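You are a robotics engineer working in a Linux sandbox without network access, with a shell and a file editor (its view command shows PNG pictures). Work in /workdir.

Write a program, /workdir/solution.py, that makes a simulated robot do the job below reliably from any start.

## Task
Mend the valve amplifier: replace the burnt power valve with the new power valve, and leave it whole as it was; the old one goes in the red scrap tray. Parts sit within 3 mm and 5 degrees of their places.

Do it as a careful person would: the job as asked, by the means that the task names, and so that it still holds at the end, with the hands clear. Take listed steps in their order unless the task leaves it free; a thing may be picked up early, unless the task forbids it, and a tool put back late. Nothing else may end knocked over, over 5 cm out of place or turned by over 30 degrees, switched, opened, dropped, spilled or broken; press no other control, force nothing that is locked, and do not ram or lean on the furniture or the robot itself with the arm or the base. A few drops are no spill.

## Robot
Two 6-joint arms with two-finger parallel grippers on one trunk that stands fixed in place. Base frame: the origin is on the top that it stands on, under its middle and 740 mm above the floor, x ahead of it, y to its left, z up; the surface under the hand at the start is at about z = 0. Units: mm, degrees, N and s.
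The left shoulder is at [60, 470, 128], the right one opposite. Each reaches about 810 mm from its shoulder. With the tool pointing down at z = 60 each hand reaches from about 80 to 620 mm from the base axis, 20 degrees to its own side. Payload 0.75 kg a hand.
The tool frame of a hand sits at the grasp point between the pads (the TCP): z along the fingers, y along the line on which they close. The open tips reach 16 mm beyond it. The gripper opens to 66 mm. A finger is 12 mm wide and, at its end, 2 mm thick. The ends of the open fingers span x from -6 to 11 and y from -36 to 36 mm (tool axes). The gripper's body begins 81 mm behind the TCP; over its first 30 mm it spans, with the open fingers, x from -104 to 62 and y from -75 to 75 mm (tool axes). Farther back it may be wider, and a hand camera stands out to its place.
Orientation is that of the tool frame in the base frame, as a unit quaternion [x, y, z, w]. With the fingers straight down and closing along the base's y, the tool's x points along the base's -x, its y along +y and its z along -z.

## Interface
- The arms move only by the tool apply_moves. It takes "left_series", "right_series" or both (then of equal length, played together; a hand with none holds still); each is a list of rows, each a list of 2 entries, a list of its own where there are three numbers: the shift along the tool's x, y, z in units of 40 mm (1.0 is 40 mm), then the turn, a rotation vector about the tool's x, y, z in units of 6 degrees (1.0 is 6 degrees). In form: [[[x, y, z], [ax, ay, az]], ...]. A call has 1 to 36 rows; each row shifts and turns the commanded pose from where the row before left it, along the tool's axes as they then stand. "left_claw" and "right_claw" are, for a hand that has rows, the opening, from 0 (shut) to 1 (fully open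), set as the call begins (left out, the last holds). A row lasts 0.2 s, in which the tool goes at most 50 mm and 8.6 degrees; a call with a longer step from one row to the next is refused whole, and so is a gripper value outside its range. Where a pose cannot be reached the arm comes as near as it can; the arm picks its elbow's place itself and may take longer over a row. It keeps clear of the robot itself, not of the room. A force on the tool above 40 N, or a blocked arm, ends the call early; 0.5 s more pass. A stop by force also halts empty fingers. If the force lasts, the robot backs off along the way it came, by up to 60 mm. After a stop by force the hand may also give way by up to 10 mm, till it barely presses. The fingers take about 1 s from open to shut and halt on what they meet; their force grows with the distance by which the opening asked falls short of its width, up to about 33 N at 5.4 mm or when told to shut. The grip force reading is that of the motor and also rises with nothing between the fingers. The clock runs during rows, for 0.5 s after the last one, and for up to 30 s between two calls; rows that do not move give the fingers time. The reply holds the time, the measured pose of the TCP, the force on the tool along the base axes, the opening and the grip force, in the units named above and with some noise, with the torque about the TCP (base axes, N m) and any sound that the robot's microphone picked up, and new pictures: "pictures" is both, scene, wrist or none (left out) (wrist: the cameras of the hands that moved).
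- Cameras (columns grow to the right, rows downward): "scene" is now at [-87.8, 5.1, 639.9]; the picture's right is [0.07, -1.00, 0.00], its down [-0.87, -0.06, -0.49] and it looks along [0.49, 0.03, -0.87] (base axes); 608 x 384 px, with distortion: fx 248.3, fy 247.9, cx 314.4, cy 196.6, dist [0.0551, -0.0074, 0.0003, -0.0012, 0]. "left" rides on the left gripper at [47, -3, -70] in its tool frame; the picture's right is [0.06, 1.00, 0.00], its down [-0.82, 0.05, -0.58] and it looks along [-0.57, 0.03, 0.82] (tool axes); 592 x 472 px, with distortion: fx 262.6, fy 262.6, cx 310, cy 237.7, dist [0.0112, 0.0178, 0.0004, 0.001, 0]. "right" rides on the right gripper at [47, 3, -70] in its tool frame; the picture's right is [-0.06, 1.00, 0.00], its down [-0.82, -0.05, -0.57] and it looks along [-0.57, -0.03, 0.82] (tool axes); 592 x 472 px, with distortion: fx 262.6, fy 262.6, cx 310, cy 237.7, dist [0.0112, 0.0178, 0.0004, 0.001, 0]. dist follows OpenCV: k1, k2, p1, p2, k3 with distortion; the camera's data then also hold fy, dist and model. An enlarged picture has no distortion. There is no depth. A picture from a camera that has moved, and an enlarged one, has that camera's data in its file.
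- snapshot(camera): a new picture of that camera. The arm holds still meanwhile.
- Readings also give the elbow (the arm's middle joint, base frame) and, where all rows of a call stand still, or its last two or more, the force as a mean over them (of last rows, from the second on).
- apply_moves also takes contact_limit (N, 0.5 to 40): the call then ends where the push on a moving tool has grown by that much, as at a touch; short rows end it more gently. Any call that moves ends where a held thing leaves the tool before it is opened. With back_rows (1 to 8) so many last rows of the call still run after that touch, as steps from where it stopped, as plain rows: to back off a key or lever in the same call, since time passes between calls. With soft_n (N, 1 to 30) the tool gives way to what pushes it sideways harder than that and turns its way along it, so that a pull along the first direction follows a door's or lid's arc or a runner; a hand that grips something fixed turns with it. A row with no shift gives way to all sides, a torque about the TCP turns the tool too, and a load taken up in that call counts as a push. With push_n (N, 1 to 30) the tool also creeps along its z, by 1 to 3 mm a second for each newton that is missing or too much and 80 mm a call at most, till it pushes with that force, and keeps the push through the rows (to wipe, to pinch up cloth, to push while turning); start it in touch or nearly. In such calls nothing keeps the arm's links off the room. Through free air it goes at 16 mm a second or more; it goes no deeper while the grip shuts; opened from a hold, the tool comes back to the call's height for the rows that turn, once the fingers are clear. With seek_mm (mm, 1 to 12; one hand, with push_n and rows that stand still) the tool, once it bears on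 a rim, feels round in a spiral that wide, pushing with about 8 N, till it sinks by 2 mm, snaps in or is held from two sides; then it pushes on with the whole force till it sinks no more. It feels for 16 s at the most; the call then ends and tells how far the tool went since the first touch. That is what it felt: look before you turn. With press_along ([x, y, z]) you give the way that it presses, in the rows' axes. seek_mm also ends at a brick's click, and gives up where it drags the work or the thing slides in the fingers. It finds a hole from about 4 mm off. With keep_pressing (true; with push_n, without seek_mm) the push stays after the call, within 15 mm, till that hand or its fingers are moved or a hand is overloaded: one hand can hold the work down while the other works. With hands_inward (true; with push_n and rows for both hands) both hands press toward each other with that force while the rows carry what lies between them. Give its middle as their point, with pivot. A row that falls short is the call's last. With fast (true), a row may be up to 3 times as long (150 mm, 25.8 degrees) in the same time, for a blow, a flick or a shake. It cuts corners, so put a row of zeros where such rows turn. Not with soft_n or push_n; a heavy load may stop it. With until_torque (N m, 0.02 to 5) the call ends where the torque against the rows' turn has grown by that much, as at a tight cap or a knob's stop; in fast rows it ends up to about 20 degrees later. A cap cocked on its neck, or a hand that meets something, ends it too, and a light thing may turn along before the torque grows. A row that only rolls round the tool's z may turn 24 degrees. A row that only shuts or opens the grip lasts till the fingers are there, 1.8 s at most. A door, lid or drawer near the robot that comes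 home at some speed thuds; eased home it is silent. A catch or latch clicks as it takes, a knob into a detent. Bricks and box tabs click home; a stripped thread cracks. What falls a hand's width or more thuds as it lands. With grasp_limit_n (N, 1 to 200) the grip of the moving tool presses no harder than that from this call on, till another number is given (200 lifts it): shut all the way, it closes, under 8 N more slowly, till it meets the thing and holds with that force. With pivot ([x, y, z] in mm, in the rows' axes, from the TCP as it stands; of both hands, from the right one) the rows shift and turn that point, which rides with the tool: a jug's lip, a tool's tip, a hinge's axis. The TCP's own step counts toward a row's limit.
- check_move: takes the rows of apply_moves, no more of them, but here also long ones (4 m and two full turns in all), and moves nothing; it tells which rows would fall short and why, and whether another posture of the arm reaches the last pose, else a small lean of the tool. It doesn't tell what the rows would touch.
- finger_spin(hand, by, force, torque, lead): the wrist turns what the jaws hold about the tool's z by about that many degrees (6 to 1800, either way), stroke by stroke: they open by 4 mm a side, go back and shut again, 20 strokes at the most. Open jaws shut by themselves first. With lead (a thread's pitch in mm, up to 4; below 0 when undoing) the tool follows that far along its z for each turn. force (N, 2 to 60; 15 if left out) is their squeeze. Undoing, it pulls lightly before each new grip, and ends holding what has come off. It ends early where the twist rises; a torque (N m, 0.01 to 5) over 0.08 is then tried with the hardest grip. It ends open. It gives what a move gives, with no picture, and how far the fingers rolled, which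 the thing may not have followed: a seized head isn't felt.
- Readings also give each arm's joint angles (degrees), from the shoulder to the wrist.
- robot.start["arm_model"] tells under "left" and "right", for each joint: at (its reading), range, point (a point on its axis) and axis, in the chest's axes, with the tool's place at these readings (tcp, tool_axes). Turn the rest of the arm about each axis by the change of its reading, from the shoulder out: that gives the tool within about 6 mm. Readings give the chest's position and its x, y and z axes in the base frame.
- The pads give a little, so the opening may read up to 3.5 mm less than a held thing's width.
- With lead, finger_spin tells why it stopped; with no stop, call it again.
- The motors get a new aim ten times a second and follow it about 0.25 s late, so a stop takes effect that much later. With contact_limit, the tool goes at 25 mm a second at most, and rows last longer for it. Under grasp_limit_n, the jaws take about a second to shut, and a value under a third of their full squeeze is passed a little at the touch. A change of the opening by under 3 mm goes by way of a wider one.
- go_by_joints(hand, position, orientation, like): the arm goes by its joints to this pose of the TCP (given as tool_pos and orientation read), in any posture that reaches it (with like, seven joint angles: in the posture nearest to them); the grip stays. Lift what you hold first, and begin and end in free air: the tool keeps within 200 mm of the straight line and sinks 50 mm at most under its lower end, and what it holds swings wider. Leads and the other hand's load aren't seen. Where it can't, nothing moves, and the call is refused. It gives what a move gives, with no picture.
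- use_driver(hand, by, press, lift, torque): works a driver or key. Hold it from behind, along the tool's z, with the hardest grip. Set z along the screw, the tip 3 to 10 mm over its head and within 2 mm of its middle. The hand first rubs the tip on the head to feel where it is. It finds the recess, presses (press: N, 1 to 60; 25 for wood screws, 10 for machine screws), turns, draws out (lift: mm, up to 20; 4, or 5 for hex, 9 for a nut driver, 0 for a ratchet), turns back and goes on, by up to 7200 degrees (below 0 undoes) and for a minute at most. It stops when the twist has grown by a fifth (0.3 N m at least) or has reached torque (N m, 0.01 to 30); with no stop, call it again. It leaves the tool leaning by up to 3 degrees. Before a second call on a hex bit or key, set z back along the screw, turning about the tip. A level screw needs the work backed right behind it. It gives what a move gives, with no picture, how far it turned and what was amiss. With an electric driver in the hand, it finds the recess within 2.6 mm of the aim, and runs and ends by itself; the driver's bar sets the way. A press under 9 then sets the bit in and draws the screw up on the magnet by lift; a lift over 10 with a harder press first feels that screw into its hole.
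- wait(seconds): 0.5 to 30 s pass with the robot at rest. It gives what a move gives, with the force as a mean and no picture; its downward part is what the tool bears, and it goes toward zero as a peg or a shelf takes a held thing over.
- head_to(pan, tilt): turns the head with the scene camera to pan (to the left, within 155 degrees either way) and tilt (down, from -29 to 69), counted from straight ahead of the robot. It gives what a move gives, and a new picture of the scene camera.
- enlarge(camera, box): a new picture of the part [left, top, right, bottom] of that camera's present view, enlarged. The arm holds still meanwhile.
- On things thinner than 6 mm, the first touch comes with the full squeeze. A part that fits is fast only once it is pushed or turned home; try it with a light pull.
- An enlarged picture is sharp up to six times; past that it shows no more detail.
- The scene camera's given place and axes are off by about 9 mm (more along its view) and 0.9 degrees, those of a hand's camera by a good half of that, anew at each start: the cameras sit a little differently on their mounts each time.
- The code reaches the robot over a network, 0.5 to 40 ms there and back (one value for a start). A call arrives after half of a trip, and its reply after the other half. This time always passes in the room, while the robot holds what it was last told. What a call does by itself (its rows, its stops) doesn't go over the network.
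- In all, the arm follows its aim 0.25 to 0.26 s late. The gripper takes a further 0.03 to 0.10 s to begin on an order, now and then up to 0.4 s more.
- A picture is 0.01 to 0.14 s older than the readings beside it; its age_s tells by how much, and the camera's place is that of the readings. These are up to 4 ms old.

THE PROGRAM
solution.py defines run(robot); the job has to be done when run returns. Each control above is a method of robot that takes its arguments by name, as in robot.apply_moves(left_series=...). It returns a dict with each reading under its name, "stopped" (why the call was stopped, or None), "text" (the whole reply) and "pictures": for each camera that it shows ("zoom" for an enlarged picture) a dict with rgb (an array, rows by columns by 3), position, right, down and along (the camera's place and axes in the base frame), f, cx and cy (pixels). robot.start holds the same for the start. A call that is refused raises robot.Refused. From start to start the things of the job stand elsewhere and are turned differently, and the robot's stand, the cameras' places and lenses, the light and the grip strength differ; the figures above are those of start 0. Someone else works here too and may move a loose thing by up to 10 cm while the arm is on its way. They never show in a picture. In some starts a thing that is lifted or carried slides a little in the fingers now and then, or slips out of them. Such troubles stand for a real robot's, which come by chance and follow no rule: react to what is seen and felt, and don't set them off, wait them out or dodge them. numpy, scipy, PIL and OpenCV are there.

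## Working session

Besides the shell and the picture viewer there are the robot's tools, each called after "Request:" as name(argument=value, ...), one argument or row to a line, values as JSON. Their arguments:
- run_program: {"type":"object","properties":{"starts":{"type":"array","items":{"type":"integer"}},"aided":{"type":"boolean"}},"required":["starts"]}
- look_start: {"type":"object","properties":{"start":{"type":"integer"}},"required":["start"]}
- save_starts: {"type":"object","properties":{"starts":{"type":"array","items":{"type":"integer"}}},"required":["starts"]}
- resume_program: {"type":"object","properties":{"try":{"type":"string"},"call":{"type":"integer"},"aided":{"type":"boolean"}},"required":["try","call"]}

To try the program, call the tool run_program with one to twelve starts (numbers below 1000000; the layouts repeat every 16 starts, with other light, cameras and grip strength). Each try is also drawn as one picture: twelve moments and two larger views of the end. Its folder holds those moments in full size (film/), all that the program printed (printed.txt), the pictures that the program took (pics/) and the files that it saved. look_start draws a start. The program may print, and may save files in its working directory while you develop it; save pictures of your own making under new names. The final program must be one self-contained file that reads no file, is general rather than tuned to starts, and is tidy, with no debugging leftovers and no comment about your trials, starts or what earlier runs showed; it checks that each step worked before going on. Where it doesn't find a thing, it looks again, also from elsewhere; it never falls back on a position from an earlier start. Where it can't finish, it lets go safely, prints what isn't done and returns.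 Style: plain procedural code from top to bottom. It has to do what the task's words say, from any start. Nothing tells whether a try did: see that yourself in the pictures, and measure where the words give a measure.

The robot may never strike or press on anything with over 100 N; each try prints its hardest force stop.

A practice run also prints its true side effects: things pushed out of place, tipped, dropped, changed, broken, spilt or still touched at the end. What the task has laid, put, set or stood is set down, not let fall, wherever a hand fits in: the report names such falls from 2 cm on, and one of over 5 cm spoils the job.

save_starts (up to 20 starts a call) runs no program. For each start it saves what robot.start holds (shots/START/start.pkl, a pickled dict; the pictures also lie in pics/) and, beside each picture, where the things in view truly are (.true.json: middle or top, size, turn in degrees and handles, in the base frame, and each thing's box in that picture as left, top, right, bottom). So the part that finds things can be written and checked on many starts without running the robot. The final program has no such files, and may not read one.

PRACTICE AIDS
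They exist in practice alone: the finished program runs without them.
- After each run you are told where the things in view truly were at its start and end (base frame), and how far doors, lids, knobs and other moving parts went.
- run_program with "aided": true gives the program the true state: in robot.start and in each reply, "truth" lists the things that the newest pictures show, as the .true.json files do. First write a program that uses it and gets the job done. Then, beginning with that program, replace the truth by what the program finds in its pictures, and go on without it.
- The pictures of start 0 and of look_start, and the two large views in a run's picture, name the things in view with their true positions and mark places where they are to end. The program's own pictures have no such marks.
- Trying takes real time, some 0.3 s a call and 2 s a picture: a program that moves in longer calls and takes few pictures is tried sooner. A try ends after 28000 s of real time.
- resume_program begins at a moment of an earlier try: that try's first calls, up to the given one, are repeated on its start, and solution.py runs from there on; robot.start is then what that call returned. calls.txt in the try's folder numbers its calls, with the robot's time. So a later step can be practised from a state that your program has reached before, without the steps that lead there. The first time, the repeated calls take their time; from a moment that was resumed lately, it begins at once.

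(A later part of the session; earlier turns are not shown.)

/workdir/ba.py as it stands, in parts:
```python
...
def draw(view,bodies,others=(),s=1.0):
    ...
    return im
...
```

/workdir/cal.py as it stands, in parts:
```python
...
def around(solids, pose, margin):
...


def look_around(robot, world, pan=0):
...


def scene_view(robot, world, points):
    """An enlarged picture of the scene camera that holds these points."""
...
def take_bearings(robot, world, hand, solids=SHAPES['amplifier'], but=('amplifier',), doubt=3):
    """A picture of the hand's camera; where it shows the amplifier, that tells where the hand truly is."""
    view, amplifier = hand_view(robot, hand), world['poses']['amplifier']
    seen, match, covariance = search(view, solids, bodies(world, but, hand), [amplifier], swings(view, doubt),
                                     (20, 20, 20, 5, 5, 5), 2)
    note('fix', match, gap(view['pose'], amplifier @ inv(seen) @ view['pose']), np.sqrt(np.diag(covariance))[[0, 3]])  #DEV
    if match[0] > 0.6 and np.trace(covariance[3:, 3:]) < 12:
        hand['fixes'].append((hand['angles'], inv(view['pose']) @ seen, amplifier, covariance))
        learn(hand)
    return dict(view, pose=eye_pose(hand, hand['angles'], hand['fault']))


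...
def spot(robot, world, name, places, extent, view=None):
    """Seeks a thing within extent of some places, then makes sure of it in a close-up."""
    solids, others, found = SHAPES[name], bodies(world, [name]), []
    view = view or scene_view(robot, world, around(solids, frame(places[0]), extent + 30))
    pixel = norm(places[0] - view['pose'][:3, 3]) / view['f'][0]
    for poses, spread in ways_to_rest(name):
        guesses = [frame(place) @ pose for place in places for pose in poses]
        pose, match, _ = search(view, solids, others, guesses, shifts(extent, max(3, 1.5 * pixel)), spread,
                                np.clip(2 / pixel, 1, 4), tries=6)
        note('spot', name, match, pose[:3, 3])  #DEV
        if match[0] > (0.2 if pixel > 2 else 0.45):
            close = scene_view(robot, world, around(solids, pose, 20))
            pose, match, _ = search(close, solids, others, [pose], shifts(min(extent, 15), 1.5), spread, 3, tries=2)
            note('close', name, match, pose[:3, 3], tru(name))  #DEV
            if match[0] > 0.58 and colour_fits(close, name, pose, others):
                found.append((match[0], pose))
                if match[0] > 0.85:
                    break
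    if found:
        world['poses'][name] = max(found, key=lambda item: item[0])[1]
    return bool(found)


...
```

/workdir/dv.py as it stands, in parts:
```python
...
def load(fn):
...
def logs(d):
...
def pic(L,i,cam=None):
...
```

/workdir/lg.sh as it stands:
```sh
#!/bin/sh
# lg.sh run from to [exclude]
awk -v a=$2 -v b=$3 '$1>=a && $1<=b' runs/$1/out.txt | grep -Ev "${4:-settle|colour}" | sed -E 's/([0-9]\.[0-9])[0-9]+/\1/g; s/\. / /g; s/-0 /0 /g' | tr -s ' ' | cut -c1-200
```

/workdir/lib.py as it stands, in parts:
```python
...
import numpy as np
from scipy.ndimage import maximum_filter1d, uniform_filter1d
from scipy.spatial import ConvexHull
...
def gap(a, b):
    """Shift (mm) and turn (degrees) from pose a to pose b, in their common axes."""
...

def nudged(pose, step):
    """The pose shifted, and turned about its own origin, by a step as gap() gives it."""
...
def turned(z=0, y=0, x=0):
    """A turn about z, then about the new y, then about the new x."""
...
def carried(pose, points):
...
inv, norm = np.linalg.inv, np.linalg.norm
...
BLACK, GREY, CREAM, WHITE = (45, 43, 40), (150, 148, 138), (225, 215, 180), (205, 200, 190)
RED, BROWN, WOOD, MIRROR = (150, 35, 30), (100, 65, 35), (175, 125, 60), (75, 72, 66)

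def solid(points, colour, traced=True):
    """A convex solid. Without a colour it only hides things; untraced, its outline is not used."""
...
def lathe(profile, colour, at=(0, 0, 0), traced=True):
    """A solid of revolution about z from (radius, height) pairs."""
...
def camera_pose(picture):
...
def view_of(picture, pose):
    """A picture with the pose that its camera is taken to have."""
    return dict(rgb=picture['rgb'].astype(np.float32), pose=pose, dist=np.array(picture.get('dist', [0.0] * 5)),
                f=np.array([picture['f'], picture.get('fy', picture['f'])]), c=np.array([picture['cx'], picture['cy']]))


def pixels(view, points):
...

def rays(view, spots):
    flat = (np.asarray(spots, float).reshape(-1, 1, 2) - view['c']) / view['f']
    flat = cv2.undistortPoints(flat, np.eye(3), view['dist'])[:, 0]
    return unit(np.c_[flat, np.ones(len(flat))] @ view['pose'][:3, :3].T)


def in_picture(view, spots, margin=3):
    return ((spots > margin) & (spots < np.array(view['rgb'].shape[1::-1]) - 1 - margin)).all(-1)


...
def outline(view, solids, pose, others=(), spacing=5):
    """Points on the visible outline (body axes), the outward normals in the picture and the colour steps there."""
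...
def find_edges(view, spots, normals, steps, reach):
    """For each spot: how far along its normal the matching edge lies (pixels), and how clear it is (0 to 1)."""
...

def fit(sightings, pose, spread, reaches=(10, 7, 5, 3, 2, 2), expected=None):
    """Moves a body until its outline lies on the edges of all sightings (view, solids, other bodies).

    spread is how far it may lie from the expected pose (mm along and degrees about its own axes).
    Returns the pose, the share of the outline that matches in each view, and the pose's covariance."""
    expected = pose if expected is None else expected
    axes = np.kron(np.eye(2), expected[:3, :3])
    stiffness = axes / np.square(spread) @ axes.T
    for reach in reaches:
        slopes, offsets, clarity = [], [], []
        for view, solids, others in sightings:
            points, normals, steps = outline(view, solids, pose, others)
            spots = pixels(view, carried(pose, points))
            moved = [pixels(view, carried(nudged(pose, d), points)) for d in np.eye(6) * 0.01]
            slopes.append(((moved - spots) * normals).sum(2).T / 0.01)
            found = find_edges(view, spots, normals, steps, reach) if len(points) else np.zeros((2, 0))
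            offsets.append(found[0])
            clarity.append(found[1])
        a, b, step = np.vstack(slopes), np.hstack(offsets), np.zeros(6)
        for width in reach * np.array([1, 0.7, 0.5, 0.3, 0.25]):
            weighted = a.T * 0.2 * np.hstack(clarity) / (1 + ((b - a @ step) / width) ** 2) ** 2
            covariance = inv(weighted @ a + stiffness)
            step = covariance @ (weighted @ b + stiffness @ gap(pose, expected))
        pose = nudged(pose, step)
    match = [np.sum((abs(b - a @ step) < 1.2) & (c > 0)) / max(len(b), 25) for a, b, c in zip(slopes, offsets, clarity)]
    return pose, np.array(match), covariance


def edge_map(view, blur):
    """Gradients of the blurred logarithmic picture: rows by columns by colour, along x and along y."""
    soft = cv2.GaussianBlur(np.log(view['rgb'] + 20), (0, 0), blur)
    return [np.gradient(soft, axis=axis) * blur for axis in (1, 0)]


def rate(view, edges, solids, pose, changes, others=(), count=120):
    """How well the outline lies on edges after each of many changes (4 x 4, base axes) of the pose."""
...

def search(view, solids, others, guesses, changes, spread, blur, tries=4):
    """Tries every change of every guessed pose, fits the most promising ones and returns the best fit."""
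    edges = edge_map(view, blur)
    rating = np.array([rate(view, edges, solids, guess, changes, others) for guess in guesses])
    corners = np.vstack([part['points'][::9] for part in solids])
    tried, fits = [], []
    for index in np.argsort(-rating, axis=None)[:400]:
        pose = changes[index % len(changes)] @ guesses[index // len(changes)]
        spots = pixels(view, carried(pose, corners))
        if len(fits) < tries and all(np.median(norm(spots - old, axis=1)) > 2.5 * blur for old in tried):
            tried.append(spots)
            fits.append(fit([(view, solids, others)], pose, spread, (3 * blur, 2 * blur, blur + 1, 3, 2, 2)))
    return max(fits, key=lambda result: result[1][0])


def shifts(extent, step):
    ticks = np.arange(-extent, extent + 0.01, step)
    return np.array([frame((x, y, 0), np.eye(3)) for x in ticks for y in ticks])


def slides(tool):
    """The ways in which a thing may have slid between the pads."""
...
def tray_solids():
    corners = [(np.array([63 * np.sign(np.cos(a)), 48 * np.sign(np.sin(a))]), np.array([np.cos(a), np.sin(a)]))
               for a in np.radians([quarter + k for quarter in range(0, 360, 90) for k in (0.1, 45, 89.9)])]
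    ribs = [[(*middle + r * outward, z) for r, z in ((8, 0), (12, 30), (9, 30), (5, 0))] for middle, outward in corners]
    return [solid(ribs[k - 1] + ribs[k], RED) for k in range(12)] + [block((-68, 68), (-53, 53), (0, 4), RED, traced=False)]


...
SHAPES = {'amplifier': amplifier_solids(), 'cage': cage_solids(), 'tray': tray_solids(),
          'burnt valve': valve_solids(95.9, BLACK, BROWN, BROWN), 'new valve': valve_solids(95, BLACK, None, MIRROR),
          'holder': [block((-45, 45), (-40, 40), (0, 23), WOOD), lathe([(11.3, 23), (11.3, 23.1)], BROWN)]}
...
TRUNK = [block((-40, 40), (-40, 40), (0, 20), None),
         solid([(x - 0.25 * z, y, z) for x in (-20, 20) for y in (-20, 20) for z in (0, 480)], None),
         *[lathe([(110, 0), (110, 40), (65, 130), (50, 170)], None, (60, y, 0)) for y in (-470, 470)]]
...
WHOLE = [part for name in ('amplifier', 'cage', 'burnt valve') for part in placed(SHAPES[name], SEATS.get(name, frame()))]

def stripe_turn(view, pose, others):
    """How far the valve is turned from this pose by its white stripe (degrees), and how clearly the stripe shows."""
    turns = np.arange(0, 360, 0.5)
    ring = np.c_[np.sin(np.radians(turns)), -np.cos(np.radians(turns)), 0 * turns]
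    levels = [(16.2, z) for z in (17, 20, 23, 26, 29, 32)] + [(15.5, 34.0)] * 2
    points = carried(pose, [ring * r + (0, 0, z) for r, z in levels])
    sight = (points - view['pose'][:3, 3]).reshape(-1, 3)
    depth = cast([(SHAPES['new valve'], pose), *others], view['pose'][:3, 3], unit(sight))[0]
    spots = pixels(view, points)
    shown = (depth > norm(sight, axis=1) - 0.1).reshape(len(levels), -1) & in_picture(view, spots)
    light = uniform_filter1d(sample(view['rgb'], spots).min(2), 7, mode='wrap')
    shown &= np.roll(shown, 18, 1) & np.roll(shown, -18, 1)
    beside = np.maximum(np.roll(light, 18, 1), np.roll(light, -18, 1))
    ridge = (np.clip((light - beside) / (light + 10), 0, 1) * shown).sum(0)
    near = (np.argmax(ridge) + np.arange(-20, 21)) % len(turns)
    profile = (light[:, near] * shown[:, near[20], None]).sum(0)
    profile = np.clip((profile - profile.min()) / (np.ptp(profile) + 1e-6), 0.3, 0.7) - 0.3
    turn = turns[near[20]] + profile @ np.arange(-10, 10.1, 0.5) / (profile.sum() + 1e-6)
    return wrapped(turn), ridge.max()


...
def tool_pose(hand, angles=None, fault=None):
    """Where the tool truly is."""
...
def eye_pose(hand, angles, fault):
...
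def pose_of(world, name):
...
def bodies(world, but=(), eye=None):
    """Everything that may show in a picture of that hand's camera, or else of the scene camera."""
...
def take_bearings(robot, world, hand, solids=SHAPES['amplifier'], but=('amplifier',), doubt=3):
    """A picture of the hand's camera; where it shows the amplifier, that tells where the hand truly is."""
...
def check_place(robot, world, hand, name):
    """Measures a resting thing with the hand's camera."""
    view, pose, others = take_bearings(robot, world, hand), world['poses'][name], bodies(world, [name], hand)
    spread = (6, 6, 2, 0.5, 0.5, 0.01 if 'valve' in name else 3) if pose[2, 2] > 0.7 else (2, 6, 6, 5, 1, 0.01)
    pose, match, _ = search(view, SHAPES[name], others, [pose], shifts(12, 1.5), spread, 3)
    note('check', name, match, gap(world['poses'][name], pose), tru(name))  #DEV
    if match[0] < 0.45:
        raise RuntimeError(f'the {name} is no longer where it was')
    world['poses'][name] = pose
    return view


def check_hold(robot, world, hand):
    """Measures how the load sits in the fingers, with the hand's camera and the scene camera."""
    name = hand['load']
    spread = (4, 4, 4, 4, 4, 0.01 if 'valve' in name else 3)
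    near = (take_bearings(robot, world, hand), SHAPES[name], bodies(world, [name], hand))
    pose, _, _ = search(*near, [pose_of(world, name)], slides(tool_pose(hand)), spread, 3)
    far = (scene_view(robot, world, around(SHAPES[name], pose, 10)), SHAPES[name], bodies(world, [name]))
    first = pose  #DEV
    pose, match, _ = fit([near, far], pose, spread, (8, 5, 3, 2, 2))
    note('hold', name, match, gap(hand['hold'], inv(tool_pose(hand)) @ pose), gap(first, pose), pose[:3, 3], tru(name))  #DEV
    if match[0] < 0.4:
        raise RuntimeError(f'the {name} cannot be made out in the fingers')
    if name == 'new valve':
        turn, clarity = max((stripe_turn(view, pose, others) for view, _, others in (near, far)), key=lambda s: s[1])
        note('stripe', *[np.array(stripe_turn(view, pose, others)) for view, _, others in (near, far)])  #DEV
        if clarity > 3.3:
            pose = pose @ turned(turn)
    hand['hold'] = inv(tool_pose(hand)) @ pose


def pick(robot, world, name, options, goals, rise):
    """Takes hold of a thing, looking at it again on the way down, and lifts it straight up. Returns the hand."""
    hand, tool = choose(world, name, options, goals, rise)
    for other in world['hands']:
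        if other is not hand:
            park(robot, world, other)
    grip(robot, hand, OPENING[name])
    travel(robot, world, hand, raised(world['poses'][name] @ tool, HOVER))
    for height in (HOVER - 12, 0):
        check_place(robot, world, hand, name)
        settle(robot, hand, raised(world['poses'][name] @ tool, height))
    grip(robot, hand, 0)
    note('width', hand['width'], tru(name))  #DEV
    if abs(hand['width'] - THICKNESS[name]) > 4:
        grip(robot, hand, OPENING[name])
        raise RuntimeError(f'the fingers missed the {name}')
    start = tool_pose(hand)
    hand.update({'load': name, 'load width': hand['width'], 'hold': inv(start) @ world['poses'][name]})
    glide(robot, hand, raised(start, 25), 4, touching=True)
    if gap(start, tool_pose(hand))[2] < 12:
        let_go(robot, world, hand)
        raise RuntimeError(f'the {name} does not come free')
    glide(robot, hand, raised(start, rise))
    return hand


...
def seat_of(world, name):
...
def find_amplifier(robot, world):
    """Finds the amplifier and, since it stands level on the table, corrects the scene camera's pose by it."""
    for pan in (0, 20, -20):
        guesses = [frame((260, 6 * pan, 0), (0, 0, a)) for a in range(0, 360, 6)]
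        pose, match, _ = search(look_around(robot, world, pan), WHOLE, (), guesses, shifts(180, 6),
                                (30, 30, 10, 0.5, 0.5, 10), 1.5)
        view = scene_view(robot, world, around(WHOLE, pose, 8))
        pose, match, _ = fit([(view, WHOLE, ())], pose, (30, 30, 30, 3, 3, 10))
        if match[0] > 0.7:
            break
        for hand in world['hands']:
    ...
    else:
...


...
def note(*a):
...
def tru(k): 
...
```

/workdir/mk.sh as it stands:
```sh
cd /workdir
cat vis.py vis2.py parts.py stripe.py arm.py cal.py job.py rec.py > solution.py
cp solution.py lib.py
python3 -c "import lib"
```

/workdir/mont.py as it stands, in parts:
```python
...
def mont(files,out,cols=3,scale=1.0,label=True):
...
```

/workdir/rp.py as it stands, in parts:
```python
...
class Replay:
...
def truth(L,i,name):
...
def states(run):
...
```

```bash
cd /workdir && python3 - <<'E'
s=open('parts.py').read()
s=s.replace("np.array([63 * np.sign(np.cos(a)), 48 * np.sign(np.sin(a))])","np.array([64.5 * np.sign(np.cos(a)), 49.5 * np.sign(np.sin(a))])")
s=s.replace("((8, 0), (12, 30), (9, 30), (5, 0))","((8, 0), (10.7, 30), (8, 30), (5, 0))")
s=s.replace("ribs[k], RED)","ribs[k], SCARLET)").replace("(0, 4), RED, traced","(0, 4), SCARLET, traced")
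open('parts.py','w').write(s)
s=open('vis.py').read()
s=s.replace("RED, BROWN, WOOD, MIRROR = (150, 35, 30), (100, 65, 35), (175, 125, 60), (75, 72, 66)","RED, SCARLET, BROWN, WOOD, MIRROR = (150, 35, 30), (255, 85, 75), (100, 65, 35), (175, 125, 60), (75, 72, 66)")
open('vis.py','w').write(s)
E
sh mk.sh
cat > t5.py <<'E'
from rp import *
import lib; from lib import *
import ba,re
from ba import draw
for n in ('outline','find_edges','pixels'): setattr(ba,n,getattr(lib,n))
run=sys.argv[1]; L=logs(run); ims=[]
lib.note=lambda *a: print(*a)
for n,i,w,a in states(run):
    if n=='check_hold' and i+2 in map(int,sys.argv[2:]):
        hand=a[0]; name=hand['load']; r=Replay(L,i)
        near = (take_bearings(r, w, hand), SHAPES[name], bodies(w, [name], hand))
        p=pic(L,i+2); far=view_of(p,camera_pose(p)@w['head fault'])
        p0=pose_of(w,name)
        pose, m, _ = search(*near, [p0], slides(tool_pose(hand)), (4,4,4,4,4,.01), 3)
        print(m,gap(hand['hold'],inv(tool_pose(hand))@pose),truth(L,i+2,name))
        ims+= [draw(near[0],[(SHAPES[name],p0)],near[2]),draw(near[0],[(SHAPES[name],pose)],near[2]),draw(far,[(SHAPES[name],pose)],bodies(w,[name]))]
mont(ims,'v/m.png',3,0.9)
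E
python3 t5.py 011_start14 142 146 150
```

```text
fix [0.] [ 0.    0.    0.   -2.87 -2.96  3.16] [20.  5.]
[0.72] [ 1.05  0.63 -5.13 -0.09 14.21  0.16] ([146.0, -261.0, 96.0], -29.0, 2)
fix [0.] [-0.   -0.    0.   -2.03 -2.89  3.81] [20.  5.]
[0.83] [-0.74 -0.39  4.23  0.42 -8.42 -0.85] ([152.0, -260.0, 73.0], -30.0, 16)
fix [0.] [ 0.   -0.    0.   -2.48 -2.88  3.54] [20.  5.]
[0.79] [-0.26 -0.16  0.09  0.22 -0.23 -0.41] ([150.0, -260.0, 74.0], -30.0, 9)
```

View /workdir/v/m.png

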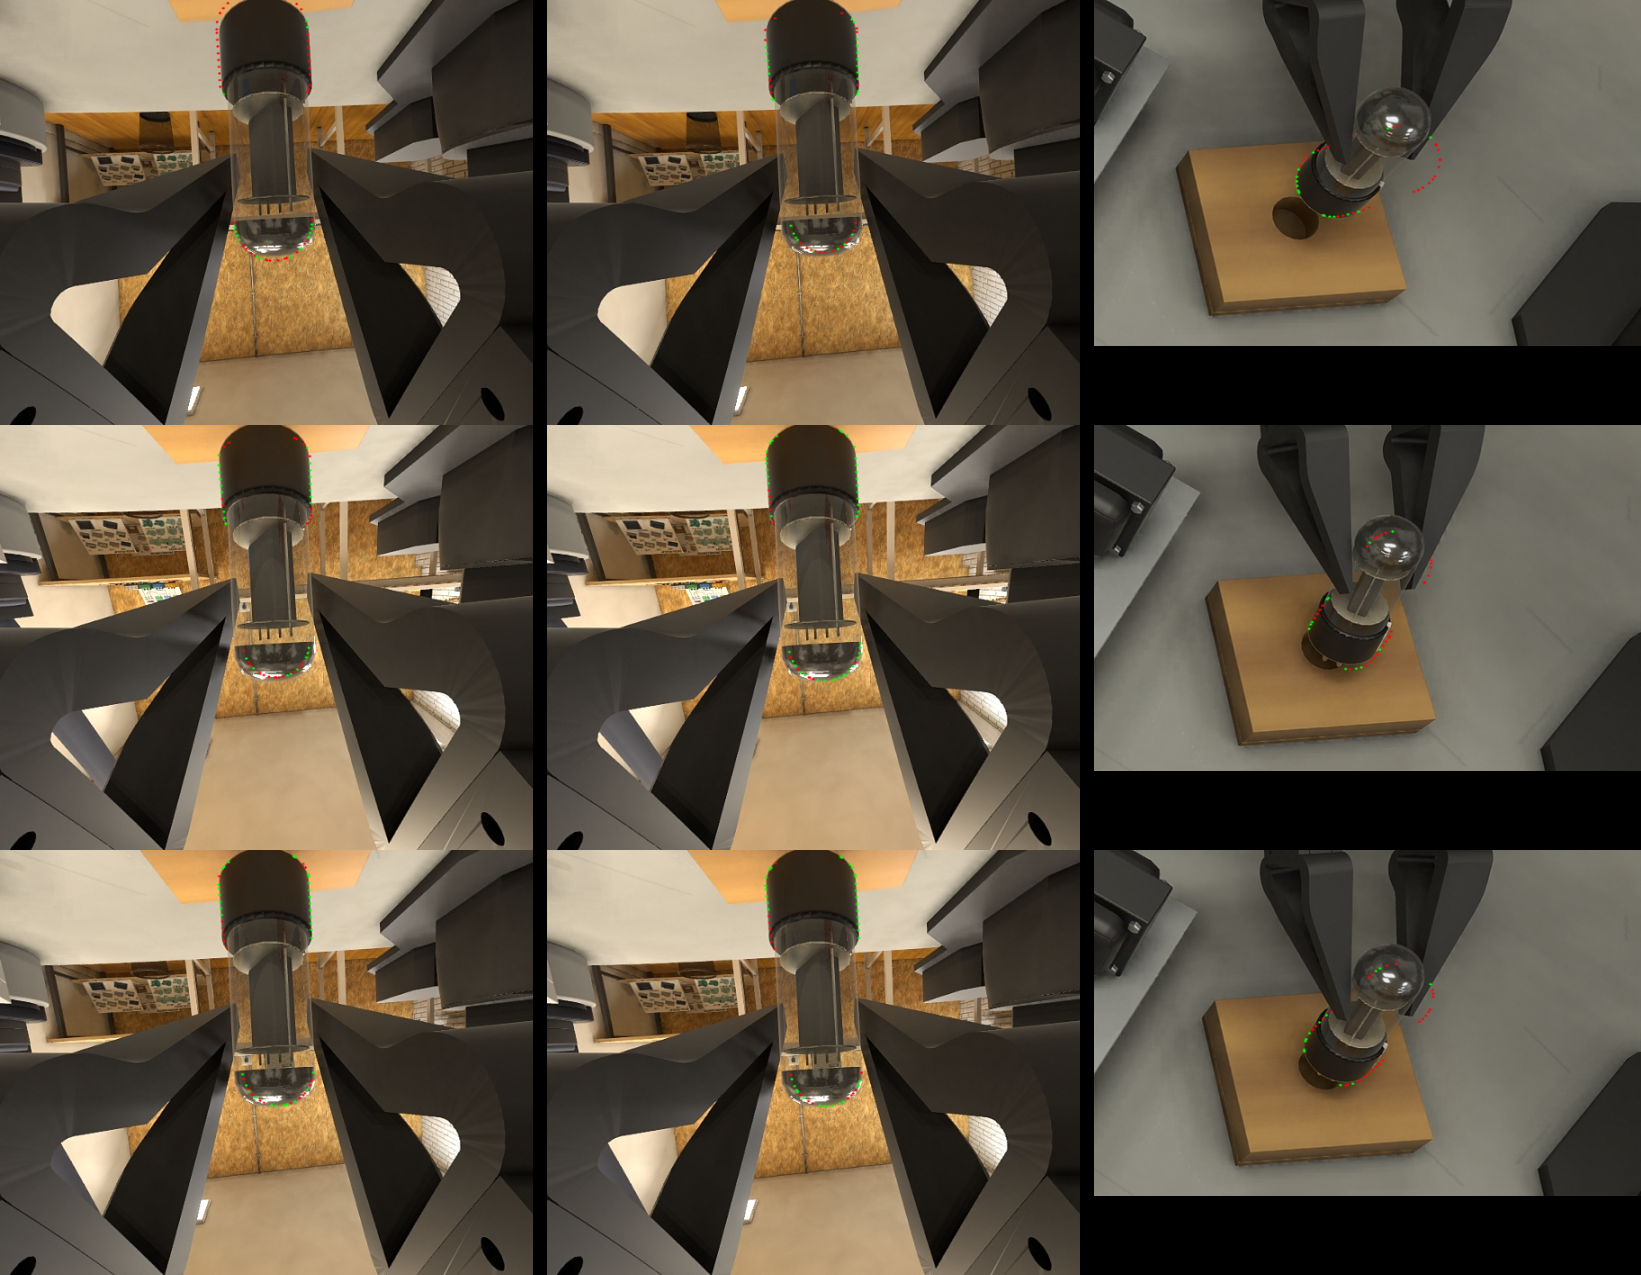

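```bash
cd /workdir && mkdir -p old/v11 && cp vis.py vis2.py parts.py stripe.py arm.py cal.py job.py rec.py old/v11/ && python3 - <<'E'
import re
s=open('vis2.py').read()
a=s.index('def fit('); b=s.index('def edge_map')
s=s[:a]+'''def fit(sightings, pose, spread, reaches=(10, 7, 5, 3, 2, 2)):
    """Moves a body until its outline lies on the edges of all sightings (view, solids, other bodies).

    spread is how far it may move (mm along and degrees about its own axes); each view may shift by its play.
    Returns the pose, the share of the outline that matches in each view, and the pose's covariance."""
    expected, axes, drifts = pose, np.kron(np.eye(2), pose[:3, :3]), np.zeros((len(sightings), 2))
    stiffness = block_diag(axes / np.square(spread) @ axes.T, *[np.eye(2) / s[0]['play'] ** 2 for s in sightings])
    for reach in reaches:
        slopes, offsets, clarity = [], [], []
        for (view, solids, others), drift, column in zip(sightings, drifts, np.eye(len(sightings))):
            view = dict(view, c=view['c'] + drift)
            points, normals, steps = outline(view, solids, pose, others)
            spots = pixels(view, carried(pose, points))
            moved = [pixels(view, carried(nudged(pose, d), points)) for d in np.eye(6) * 0.01]
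            slopes.append(np.c_[((moved - spots) * normals).sum(2).T / 0.01, np.kron(column, normals)])
            found = find_edges(view, spots, normals, steps, reach) if len(points) else np.zeros((2, 0))
            offsets.append(found[0])
            clarity.append(found[1])
        a, b, step = np.vstack(slopes), np.hstack(offsets), np.zeros(len(stiffness))
        for width in reach * np.array([1, 0.7, 0.5, 0.3, 0.25]):
            weighted = a.T * 0.2 * np.hstack(clarity) / (1 + ((b - a @ step) / width) ** 2) ** 2
            covariance = inv(weighted @ a + stiffness)
            step = covariance @ (weighted @ b + stiffness @ np.r_[gap(pose, expected), -drifts.ravel()])
        pose, drifts = nudged(pose, step[:6]), drifts + step[6:].reshape(-1, 2)
    match = [np.sum((abs(b - a @ step) < 1.2) & (c > 0)) / max(len(b), 25) for a, b, c in zip(slopes, offsets, clarity)]
    return pose, np.array(match), covariance[:6, :6]


'''+s[b:]
a=s.index('def search('); b=s.index('def shifts')
s=s[:a]+'''def search(sightings, guesses, changes, spread, blur, tries=4):
    """Tries every change of every guessed pose, fits the most promising ones and returns the best fit."""
    rating = 0
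    for view, solids, others in sightings:
        edges = edge_map(view, np.hypot(blur, 0.7 * view['play']))
        rating = rating + np.array([rate(view, edges, solids, guess, changes, others) for guess in guesses])
    corners = np.vstack([part['points'][::9] for part in solids])
    tried, fits = [], []
    for index in np.argsort(-rating, axis=None)[:400]:
        pose = changes[index % len(changes)] @ guesses[index // len(changes)]
        spots = pixels(view, carried(pose, corners))
        if len(fits) < tries and all(np.median(norm(spots - old, axis=1)) > 2.5 * blur for old in tried):
            tried.append(spots)
            fits.append(fit(sightings, pose, spread, (3 * blur, 2 * blur, blur + 1, 3, 2, 2)))
    return max(fits, key=lambda result: result[1].sum())


'''+s[b:]
open('vis2.py','w').write(s)
s=open('vis.py').read()
s=s.replace("from scipy.ndimage","from scipy.linalg import block_diag\nfrom scipy.ndimage")
s=s.replace('''    """A picture with the pose that its camera is taken to have."""''','''    """A picture with the pose that its camera is taken to have, and the pixels by which it may be off."""''')
s=s.replace("c=np.array([picture['cx'], picture['cy']]))","c=np.array([picture['cx'], picture['cy']]),\n                play=0.01)")
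a=s.index('def rays('); b=s.index('def in_picture'); s=s[:a]+s[b:]
open('vis.py','w').write(s)
s=open('cal.py').read()
s=s.replace("search(view, solids, bodies(world, but, hand), [amplifier]","search([(view, solids, bodies(world, but, hand))], [amplifier]")
s=s.replace("search(view, solids, others, guesses","search([(view, solids, others)], guesses").replace("search(close, solids, others, [pose]","search([(close, solids, others)], [pose]")
open('cal.py','w').write(s)
s=open('job.py').read()
s=s.replace("search(view, SHAPES[name], others,","search([(view, SHAPES[name], others)],").replace("search(look_around(robot, world, pan), WHOLE, (), guesses","search([(look_around(robot, world, pan), WHOLE, ())], guesses")
a=s.index('def check_hold('); b=s.index('def pick(')
s=s[:a]+'''def check_hold(robot, world, hand):
    """Measures how the load sits in the fingers, with the hand's camera and the scene camera. Tells if it showed."""
    name = hand['load']
    near = take_bearings(robot, world, hand)
    pose = pose_of(world, name)
    far = scene_view(robot, world, around(SHAPES[name], pose, 20))
    far['play'] = 0.5 + norm(gap(pose, seat_of(world, name))[:2]) / 30
    sightings = [(far, SHAPES[name], bodies(world, [name])), (near, SHAPES[name], bodies(world, [name], hand))]
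    pose, match, _ = search(sightings, [pose], slides(tool_pose(hand)), (4, 4, 4, 4, 4, 0.01 if 'valve' in name else 3), 3)
    note('hold', name, match, gap(hand['hold'], inv(tool_pose(hand)) @ pose), pose[:3, 3], np.degrees(np.arccos(pose[2, 2])), tru(name))  #DEV
    if match.sum() < 0.8:
        return False
    if name == 'new valve':
        pose = by_its_stripe(world, pose, sightings)
    hand['hold'] = inv(tool_pose(hand)) @ pose
    return True


'''+s[b:]
open('job.py','w').write(s)
s=open('stripe.py').read()
s+='''

def by_its_stripe(world, pose, sightings):
    """The new valve's pose turned as its stripe tells, if that shows clearly or better than it did before."""
    turn, clarity = max((stripe_turn(view, pose, others) for view, _, others in sightings), key=lambda seen: seen[1])
    note('stripe', *[np.array(stripe_turn(view, pose, others)) for view, _, others in sightings])  #DEV
    if clarity < min(world['stripe'], CLEAR_STRIPE):
        return pose
    world['stripe'] = clarity
    return pose @ turned(turn)
'''
s=s.replace("\n\ndef stripe_turn","\nCLEAR_STRIPE = 3.3\n\n\ndef stripe_turn",1)
open('stripe.py','w').write(s)
E
sh mk.sh
cat > t7.py <<'E'
from rp import *
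import lib,time; from lib import *
def go(run):
    L=logs(run); out=[]
    for n,i,w,a in states(run):
        if n=='check_hold':
            w['stripe']=0; w['overview']['play']=.01
            lib.tru=lambda name: truth(L,i+2,name)
            lib.note=lambda *a: out.append(' '.join(str(np.round(x,1) if isinstance(x,(float,np.ndarray)) else x) for x in (run[9:],i+2)+a)) if a[0]=='hold' else 0
            check_hold(Replay(L,i),w,a[0])
    return out
if __name__=='__main__':
    from multiprocessing import Pool
    for o in Pool(2).map(go,[os.path.basename(d) for d in sorted(glob.glob('runs/'+sys.argv[1]))]): print('\n'.join(o))
E
time OMP_NUM_THREADS=1 python3 t7.py '011*' | tr -s ' ' | sed 's/\.0,/,/g'
```

```text
10 48 hold cage [0.9 1. ] [-0.1 -0. 0. -0. -0.2 -0.1] [ 419.6 -252. 39.8] 0.1 ([418, -254, 95.0], -167, 0)
10 76 hold burnt valve [0.8 0.8] [-0.8 0.3 2.6 -0. -2.7 0. ] [129.7 289.8 75.9] 73.3 ([120, 244, 90.0], -102, 76)
13 64 hold cage [1. 0.9] [-0.6 -0.6 0.3 0.3 -0.3 -0.2] [ 492.8 -142. 38. ] 0.6 ([493, -133, 92.0], -112, 0)
13 72 hold cage [1. 0.9] [-0.7 0. -0.5 -0. -0.2 -0.1] [136.7 39.4 37.9] 0.3 ([138, 50, 95.0], -112, 0)
13 97 hold burnt valve [0.7 0.9] [-3.1 -0.5 2.8 0.5 -6.8 -0.2] [139.8 211.5 62.9] 57.9 ([163, 255, 87.0], 60, 65)
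14 82 hold cage [1. 0.9] [ 0.7 -0.1 -0.2 0.1 0.2 -0.1] [460.3 201.9 38.4] 0.4 ([458, 205, 95.0], -169, 0)
14 104 hold burnt valve [0.6 0.9] [-1.9 0. 3.2 -0.1 -4. 0.1] [206.3 208.1 67. ] 61.0 ([203, 253, 89.0], 91, 65)
14 142 hold new valve [0.9 0.7] [ 0.4 0.6 1.9 -0.1 -1.6 0.1] [ 142.5 -264.5 47.2] 1.6 ([146, -261, 96.0], -29, 2)
14 146 hold new valve [0.9 0.8] [ -2.4 -0. 5.7 -0. -14.4 0.1] [ 136.9 -264.9 27.9] 14.8 ([152, -260, 73.0], -30, 16)
14 150 hold new valve [1. 0.8] [-2.2 0.3 1.6 -0.5 -7.9 0.8] [ 141.3 -264.2 28.7] 8.0 ([150, -260, 74.0], -30, 9)
14 189 hold new valve [0.9 0.7] [-1.5 -0.3 0.6 0.2 -1. 0. ] [189.8 -0.9 104.2] 0.7 ([188, 2, 150.0], -130, 0)
14 194 hold new valve [0.9 0.8] [-0. -0.2 -0.8 0.8 -0.3 0. ] [189.7 -1.1 71.9] 0.7 ([188, 2, 117.0], -125, 0)
14 219 hold cage [1. 0.9] [ 0.5 0.1 3.6 0. -0. 0.1] [185.7 -1.3 166. ] 0.0 ([184, 2, 222.0], -125, 0)
14 227 hold cage [1. 1.] [-0.4 0.2 7.6 -0. 0.1 -0.1] [189.3 -2.8 69.2] 0.2 ([188, 0, 125.0], -124, 0)
14 231 hold cage [1. 1.] [-0.6 0.2 0.2 -0.1 -0.2 -0.1] [188.9 -1.4 77.3] 0.2 ([188, 2, 133.0], -124, 0)
15 46 hold cage [1. 0.9] [ 1.3 -0.1 3.6 -0.1 0.3 -0.2] [ 493.8 -170.2 37.9] 0.4 ([477, -161, 93.0], -120, 0)
15 54 hold cage [1. 0.9] [ 1. 0. 3.1 -0.2 -0. -0.3] [153.9 26.5 28.8] 1.2 ([140, 37, 86.0], -120, 1)
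15 79 hold burnt valve [0.7 0.8] [-3. -0. 4.7 0.1 -5. -0.1] [119.8 210.7 62.9] 59.8 ([128, 256, 86.0], 69, 64)
15 88 hold burnt valve [0.7 0.8] [-3. -0.1 4.9 0.3 -4.8 -0.1] [119.7 209.3 61.7] 60.1 ([128, 255, 85.0], 70, 64)
2 53 hold cage [1. 1.] [-0.2 0.1 -0.2 0.1 -0.1 0.1] [473.6 -92.6 27.6] 0.6 ([482, -110, 86.0], -91, 1)
2 76 hold burnt valve [1. 0.7] [-1.4 0.1 1.7 0.2 -1.7 -0.1] [ 95.2 221.5 66.7] 62.7 ([67, 227, 89.0], 151, 64)
2 109 hold new valve [0.9 0.8] [-0.6 0.1 -1. -0.8 -1.2 -0. ] [184.5 -25.4 106.5] 1.4 ([194, -42, 152.0], -91, 1)
2 116 hold new valve [0.8 0.7] [-0.4 0.2 0.5 -0.5 -0.8 -0. ] [182.2 -27. 71.2] 0.7 ([192, -43, 117.0], -91, 1)
2 123 hold new valve [1. 0.8] [ 4.7 -0.4 4.9 0.3 6.8 0. ] [179.9 -31.9 67.4] 7.1 ([194, -43, 112.0], -96, 9)
2 127 hold new valve [0.8 0.7] [ 0.1 0.3 0.8 -0.6 0.5 0. ] [182.7 -24.6 69.1] 0.8 ([193, -40, 115.0], -91, 1)
2 151 hold cage [1. 0.8] [-0.3 -0.6 -0.4 -0.3 -0.6 0.1] [181.9 -26.2 167. ] 0.9 ([191, -41, 223.0], -90, 1)
2 156 hold cage [1. 0.9] [-0.3 -0.1 0.1 0.1 0.1 0. ] [183.8 -25.1 77.9] 0.4 ([193, -41, 134.0], -90, 0)
7 47 hold cage [1. 0.9] [-0.1 -0.5 -0.1 0.3 -0. -0. ] [ 41.4 -188.8 40.9] 0.4 ([47, -191, 97.0], -98, 0)
7 72 hold burnt valve [0.8 0.8] [-0.9 0.1 4.5 -0.3 -2.1 0.2] [102.8 204.5 62.4] 64.3 ([115, 158, 84.0], -69, 66)
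7 113 hold new valve [1. 0.8] [ 0.4 -1.5 -0.3 -0.4 1. 0. ] [ 205.3 -108.1 106.4] 1.5 ([212, -110, 152.0], -98, 0)
7 117 hold new valve [1. 0.8] [ 1.7 0.2 -0.2 -0.5 6.5 -0. ] [ 203.9 -108. 70. ] 6.5 ([214, -107, 116.0], -94, 8)
7 120 hold new valve [0.9 0.8] [ 0.6 0.2 -0.4 -0.1 0.8 -0. ] [ 204.1 -106.9 72.8] 0.7 ([211, -109, 119.0], -98, 1)
7 146 hold cage [1. 1.] [ 0.8 -0.7 3.1 0. 0.1 -0.1] [ 205.6 -108.6 160.4] 0.6 ([212, -110, 216.0], -98, 1)
7 153 hold cage [1. 0.9] [-0.2 0. 0.3 0. -0. -0.1] [ 205.5 -105.7 76.7] 0.3 ([211, -108, 133.0], -98, 0)
7 156 hold cage [1. 0.9] [ 0.2 -0.2 -0.3 0.1 0. 0. ] [ 204.5 -106.6 77.8] 0.1 ([211, -109, 134.0], -98, 0)
real	0m17.396s
user	0m29.622s
sys	0m0.713s
```

```bash
cd /workdir && sh lg.sh 011_start2 100 135 'colour|travel|spot'; echo; sh lg.sh 011_start7 105 128 'colour|travel|spot'
```

```text
100 settle 1 [-0.0 -0.1 -0.7 0 0.1 0.0]
101 fix [0.9] [ 0.1 0.3 -0.5 -0.1 -0.0 -0.0] [0.4 0.6]
101 check new valve [0.8] [-0.2 0.0 -0.4 -0.0 0.0 0 ] ('T', [107, 38, 46], 133, 0)
103 settle 1 [-0.6 0.2 0.1 0.0 -0.1 0 ]
104 width 26.9 ('T', [106, 38, 46], 133, 1)
108 fix [0.9] [-0.0 -0.8 -0.4 0.2 -0.0 0.0] [0.6 0.2]
109 hold new valve [0.8 0.8] [-0.1 0.1 -1.5 -0.6 -0.3 0 ] [-0.0 -0.3 0.5 -0.6 -0.0 0 ] [184.1 -25.6 107.0] ('T', [194, -42, 152], -91, 1)
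109 stripe [-1.3 2.5] [-0.0 5.7]
114 settle 4 [-0.7 -1.7 0.8 -0.2 0.1 0.0]
115 fix [0.9] [-0.1 -0.4 -0.7 0.1 -0.0 -0.0] [0.4 0.2]
116 hold new valve [0.7 0.2] [-5.1 0.4 -5.5 -0.6 -8.2 -0.0] [0 0.0 -0.1 -0.1 0.1 0 ] [185.5 -23.4 77.2] ('T', [192, -43, 117], -91, 1)
116 stripe [0 2.9] [5.6 3.7]
121 settle 4 [ 0.3 -2.2 0.7 -0.4 -0.0 0.0]
122 fix [0.9] [ 0.6 -0.3 -0.4 0.1 -0.0 -0.0] [0.4 0.2]
123 hold new valve [0.8 0.9] [ 4.7 -0.6 5.2 0.8 7.2 0.0] [ 0.0 -0.1 -0.0 -0.5 -0.0 0.0] [180.0 -32.1 67.0] ('T', [194, -43, 112], -96, 9)
123 stripe [-6.8 2.4] [-5.8 5.7]
125 settle 1 [-0.0 0.6 -1.2 0.1 0.0 0.0]
126 fix [0.9] [-0.3 -0.3 -0.5 0.1 -0.0 -0.0] [0.4 0.2]
127 hold new valve [0.6 0.8] [ 0.0 0.2 0.6 -0.6 0.3 -0.0] [-0.1 -0.0 -0.6 -0.4 0.5 0.0] [182.6 -24.5 69.2] ('T', [193, -40, 115], -91, 1)
127 stripe [-2.0 2.5] [-0.1 5.5]
128 lower 0 [ 0.1 0.2 0.9 -0.0 -0.1 -0.1] 0.0
129 ! apply_moves None ['heard: snap']
129 lower -6 [-0.2 -0.4 0.3 -0.2 -0.0 -0.1] 8.8
134 seated new valve [0.9] [-0.2 0.0 0.1 0.0 0.1 0 ] ('T', [193, -41, 98], -90, 0)
134 ===== put the cage back 53.5

107 settle 4 [-0.2 0.7 -1.9 0 0.4 -0.0]
108 width 27.6 ('T', [264, -434, 46], -31, 0)
112 fix [0.9] [-0.9 1.2 -0.5 -0.2 -0.4 0.0] [0.4 0.2 ]
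113 hold new valve [0.4 0.5] [-2.3 -2.0 -0.1 0.6 -7.8 0.0] [ 0.3 -0.5 0.7 -1.3 -0.1 -0.1] [ 207.7 -106.9 106.1] ('T', [212, -110, 152], -98, 0)
113 stripe [1.6 3.3] [-3.4 5.8]
115 settle 1 [ 0.2 0.2 -1.1 -0.0 -0.0 0.0]
116 fix [0.9] [-0.6 0.7 -0.6 -0.1 -0.3 -0.0] [0.4 0.2]
117 hold new valve [0.8 1 ] [ 1.7 0.1 0.0 -0.4 6.8 -0.0] [-0.1 -0.0 -0.7 -0.4 0.5 0 ] [ 203.9 -108.0 69.6] ('T', [214, -107, 116], -94, 8)
117 stripe [2.6 4.4] [3.7 5.7]
118 settle 0 [-0.2 0.2 1.2 0.3 0.1 0.3]
119 fix [0.9] [-0.7 0.4 -0.4 -0.1 -0.3 -0.0] [0.3 0.1]
120 hold new valve [0.7 0.8] [ 0.4 0.2 -0.4 0 0.2 0 ] [ 0.5 0.2 -2.8 -0.5 -0.7 0 ] [ 204.2 -106.7 72.8] ('T', [211, -109, 119], -98, 1)
120 stripe [0.4 4.4] [0.3 5.7]
121 ! apply_moves None ['heard: snap']
121 lower 0 [-0.5 0.0 0.5 0.0 -0.0 0.1] 2.2
126 seated new valve [0.9] [-0.1 -0.0 0.2 -0.1 -0.3 0 ] ('T', [211, -110, 98], -98, 0)
126 ===== put the cage back 46.7
128 close cage [0.9] [ 37.8 -191.9 0.1] ('T', [44, -194, 56], -99, 0)
128 choose 12 [0]
```

```bash
cd /workdir && ls shots shots/0 shots/0/pics && python3 - <<'E'
import json,glob
for s in range(16):
    fs=glob.glob(f'shots/{s}/pics/*scene*.true.json')
    if not fs: continue
    T=json.load(open(fs[0]))
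    T=T if isinstance(T,list) else T.get('things',T)
    print(s,[(t['name'].split()[0],[int(c) for c in t['centre']],int(t['yaw']),t.get('tilt')) for t in T if 'size' in t and 'centre' in t and t['name'].startswith(('grey valve amp','new','wooden','red scrap'))])
E
```

```text
shots:
0
1
10
11
12
13
14
15
2
3
4
5
6
7
8
9

shots/0:
pics
start.pkl

shots/0/pics:
000_left.json
000_left.png
000_left.true.json
000_right.json
000_right.png
000_right.true.json
000_scene.json
000_scene.png
000_scene.true.json
0 [('grey', [237, 24, 67], -70, 0), ('new', [211, -300, 46], 166, 0), ('wooden', [178, -212, 12], -97, 0), ('red', [210, 296, 15], -90, 0)]
1 [('grey', [237, -30, 67], -71, 0), ('new', [49, -248, 46], -151, 0), ('wooden', [169, -290, 12], -62, 0), ('red', [129, 244, 15], -100, 0)]
2 [('grey', [238, -41, 67], -90, 0), ('new', [107, 38, 46], 133, 0), ('red', [70, 229, 15], -59, 0), ('wooden', [123, -308, 12], -121, 0)]
3 [('grey', [207, -16, 67], -81, 0), ('new', [257, -341, 46], -107, 0), ('wooden', [153, -258, 12], -90, 0), ('red', [166, 254, 15], -111, 0)]
4 [('grey', [208, -29, 67], -79, 0), ('new', [15, -295, 46], -86, 0), ('wooden', [185, -280, 12], -75, 0), ('red', [161, 247, 15], -60, 0)]
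5 [('grey', [166, -5, 67], -91, 0), ('new', [201, -281, 46], -38, 0), ('wooden', [108, -268, 12], -118, 0), ('red', [83, 259, 15], -102, 0)]
6 [('grey', [206, -16, 67], -96, 0), ('new', [35, -203, 46], 125, 0), ('red', [121, 245, 15], -96, 0), ('wooden', [127, -269, 12], -76, 0)]
7 [('grey', [256, -116, 67], -98, 0), ('new', [262, -434, 46], -31, 0), ('wooden', [181, -364, 12], -91, 0)]
8 [('grey', [264, -23, 67], -71, 0), ('new', [190, -319, 46], 6, 0), ('wooden', [120, -265, 12], -88, 0), ('red', [69, 250, 15], -78, 0)]
9 [('grey', [236, -8, 67], -86, 0), ('new', [285, -231, 46], -45, 0), ('red', [65, 282, 15], -108, 0)]
10 [('grey', [255, -69, 67], -167, 0), ('new', [194, -315, 46], -157, 0), ('wooden', [116, -278, 12], -84, 0), ('red', [127, 244, 15], -101, 0)]
11 [('grey', [281, -34, 67], -122, 0), ('new', [239, -337, 46], -36, 0), ('wooden', [89, -273, 12], -89, 0), ('red', [67, 283, 15], -72, 0)]
12 [('grey', [255, 8, 67], -90, 0), ('new', [97, -190, 46], -144, 0), ('wooden', [166, -301, 12], -66, 0), ('red', [71, 244, 15], -72, 0)]
13 [('grey', [273, -19, 67], -112, 0), ('new', [33, -83, 46], -165, 0), ('red', [167, 257, 15], -90, 0), ('wooden', [159, -289, 12], -81, 0)]
14 [('grey', [225, -24, 67], -124, 0), ('new', [33, -255, 15], -95, 92), ('wooden', [146, -260, 12], -85, 0), ('red', [201, 259, 15], -89, 0)]
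15 [('grey', [277, -22, 67], -120, 0), ('new', [240, -234, 46], -11, 0), ('red', [133, 259, 15], -92, 0), ('wooden', [126, -267, 12], -84, 0)]
```

```bash
cd /workdir && python3 - <<'E'
s=open('parts.py').read()
a=s.index('TRUNK = '); b=s.index('SEATS = ')
s=s[:a]+'''TRUNK = [lathe([(54, 0), (54, 25)], None), solid([(x - 0.25 * z, y, z) for x in (-30, 30) for y in (-30, 30) for z in (0, 130)], None),
         solid([(x - 0.25 * z, y, z) for x in (-21, 21) for y in (-21, 21) for z in (0, 480)], None),
         *[lathe([(110, 0), (110, 40), (65, 130), (50, 170)], None, (60, y, 0)) for y in (-470, 470)]]
'''+s[b:]
open('parts.py','w').write(s)
E
sh mk.sh
cat > t8.py <<'E'
from rp import *
import lib; from lib import *
ims=[]
for run,calls in (('011_start13',None),('011_start2',None),('011_start14',None)):
    L=logs(run);k=0
    for n,i,w,a in states(run):
        if n in('check_place','check_hold'):
            hand=a[0]; p=pic(L,i+1,hand['side']); v=view_of(p,eye_pose(hand,hand['angles'],hand['fault']))
            if in_picture(v,pixels(v,[0,0,40]),10) and (np.array([0,0,40])-v['pose'][:3,3])@v['pose'][:3,2]>0 and k<2:
                k+=1
                im=p['rgb'][:,:,::-1].copy()
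                for part in TRUNK[:3]:
                    for e in part['edges']:
                        P=np.linspace(part['points'][e[0]],part['points'][e[1]],30); P=P[(P-v['pose'][:3,3])@v['pose'][:3,2]>40]
                        if len(P)>1: cv2.polylines(im,[pixels(v,P).round().astype(np.int32)],False,(0,255,0),1)
                ims.append(im)
print(len(ims))
mont(ims,'v/m.png',3,0.8)
E
python3 t8.py
```

```text
6
```

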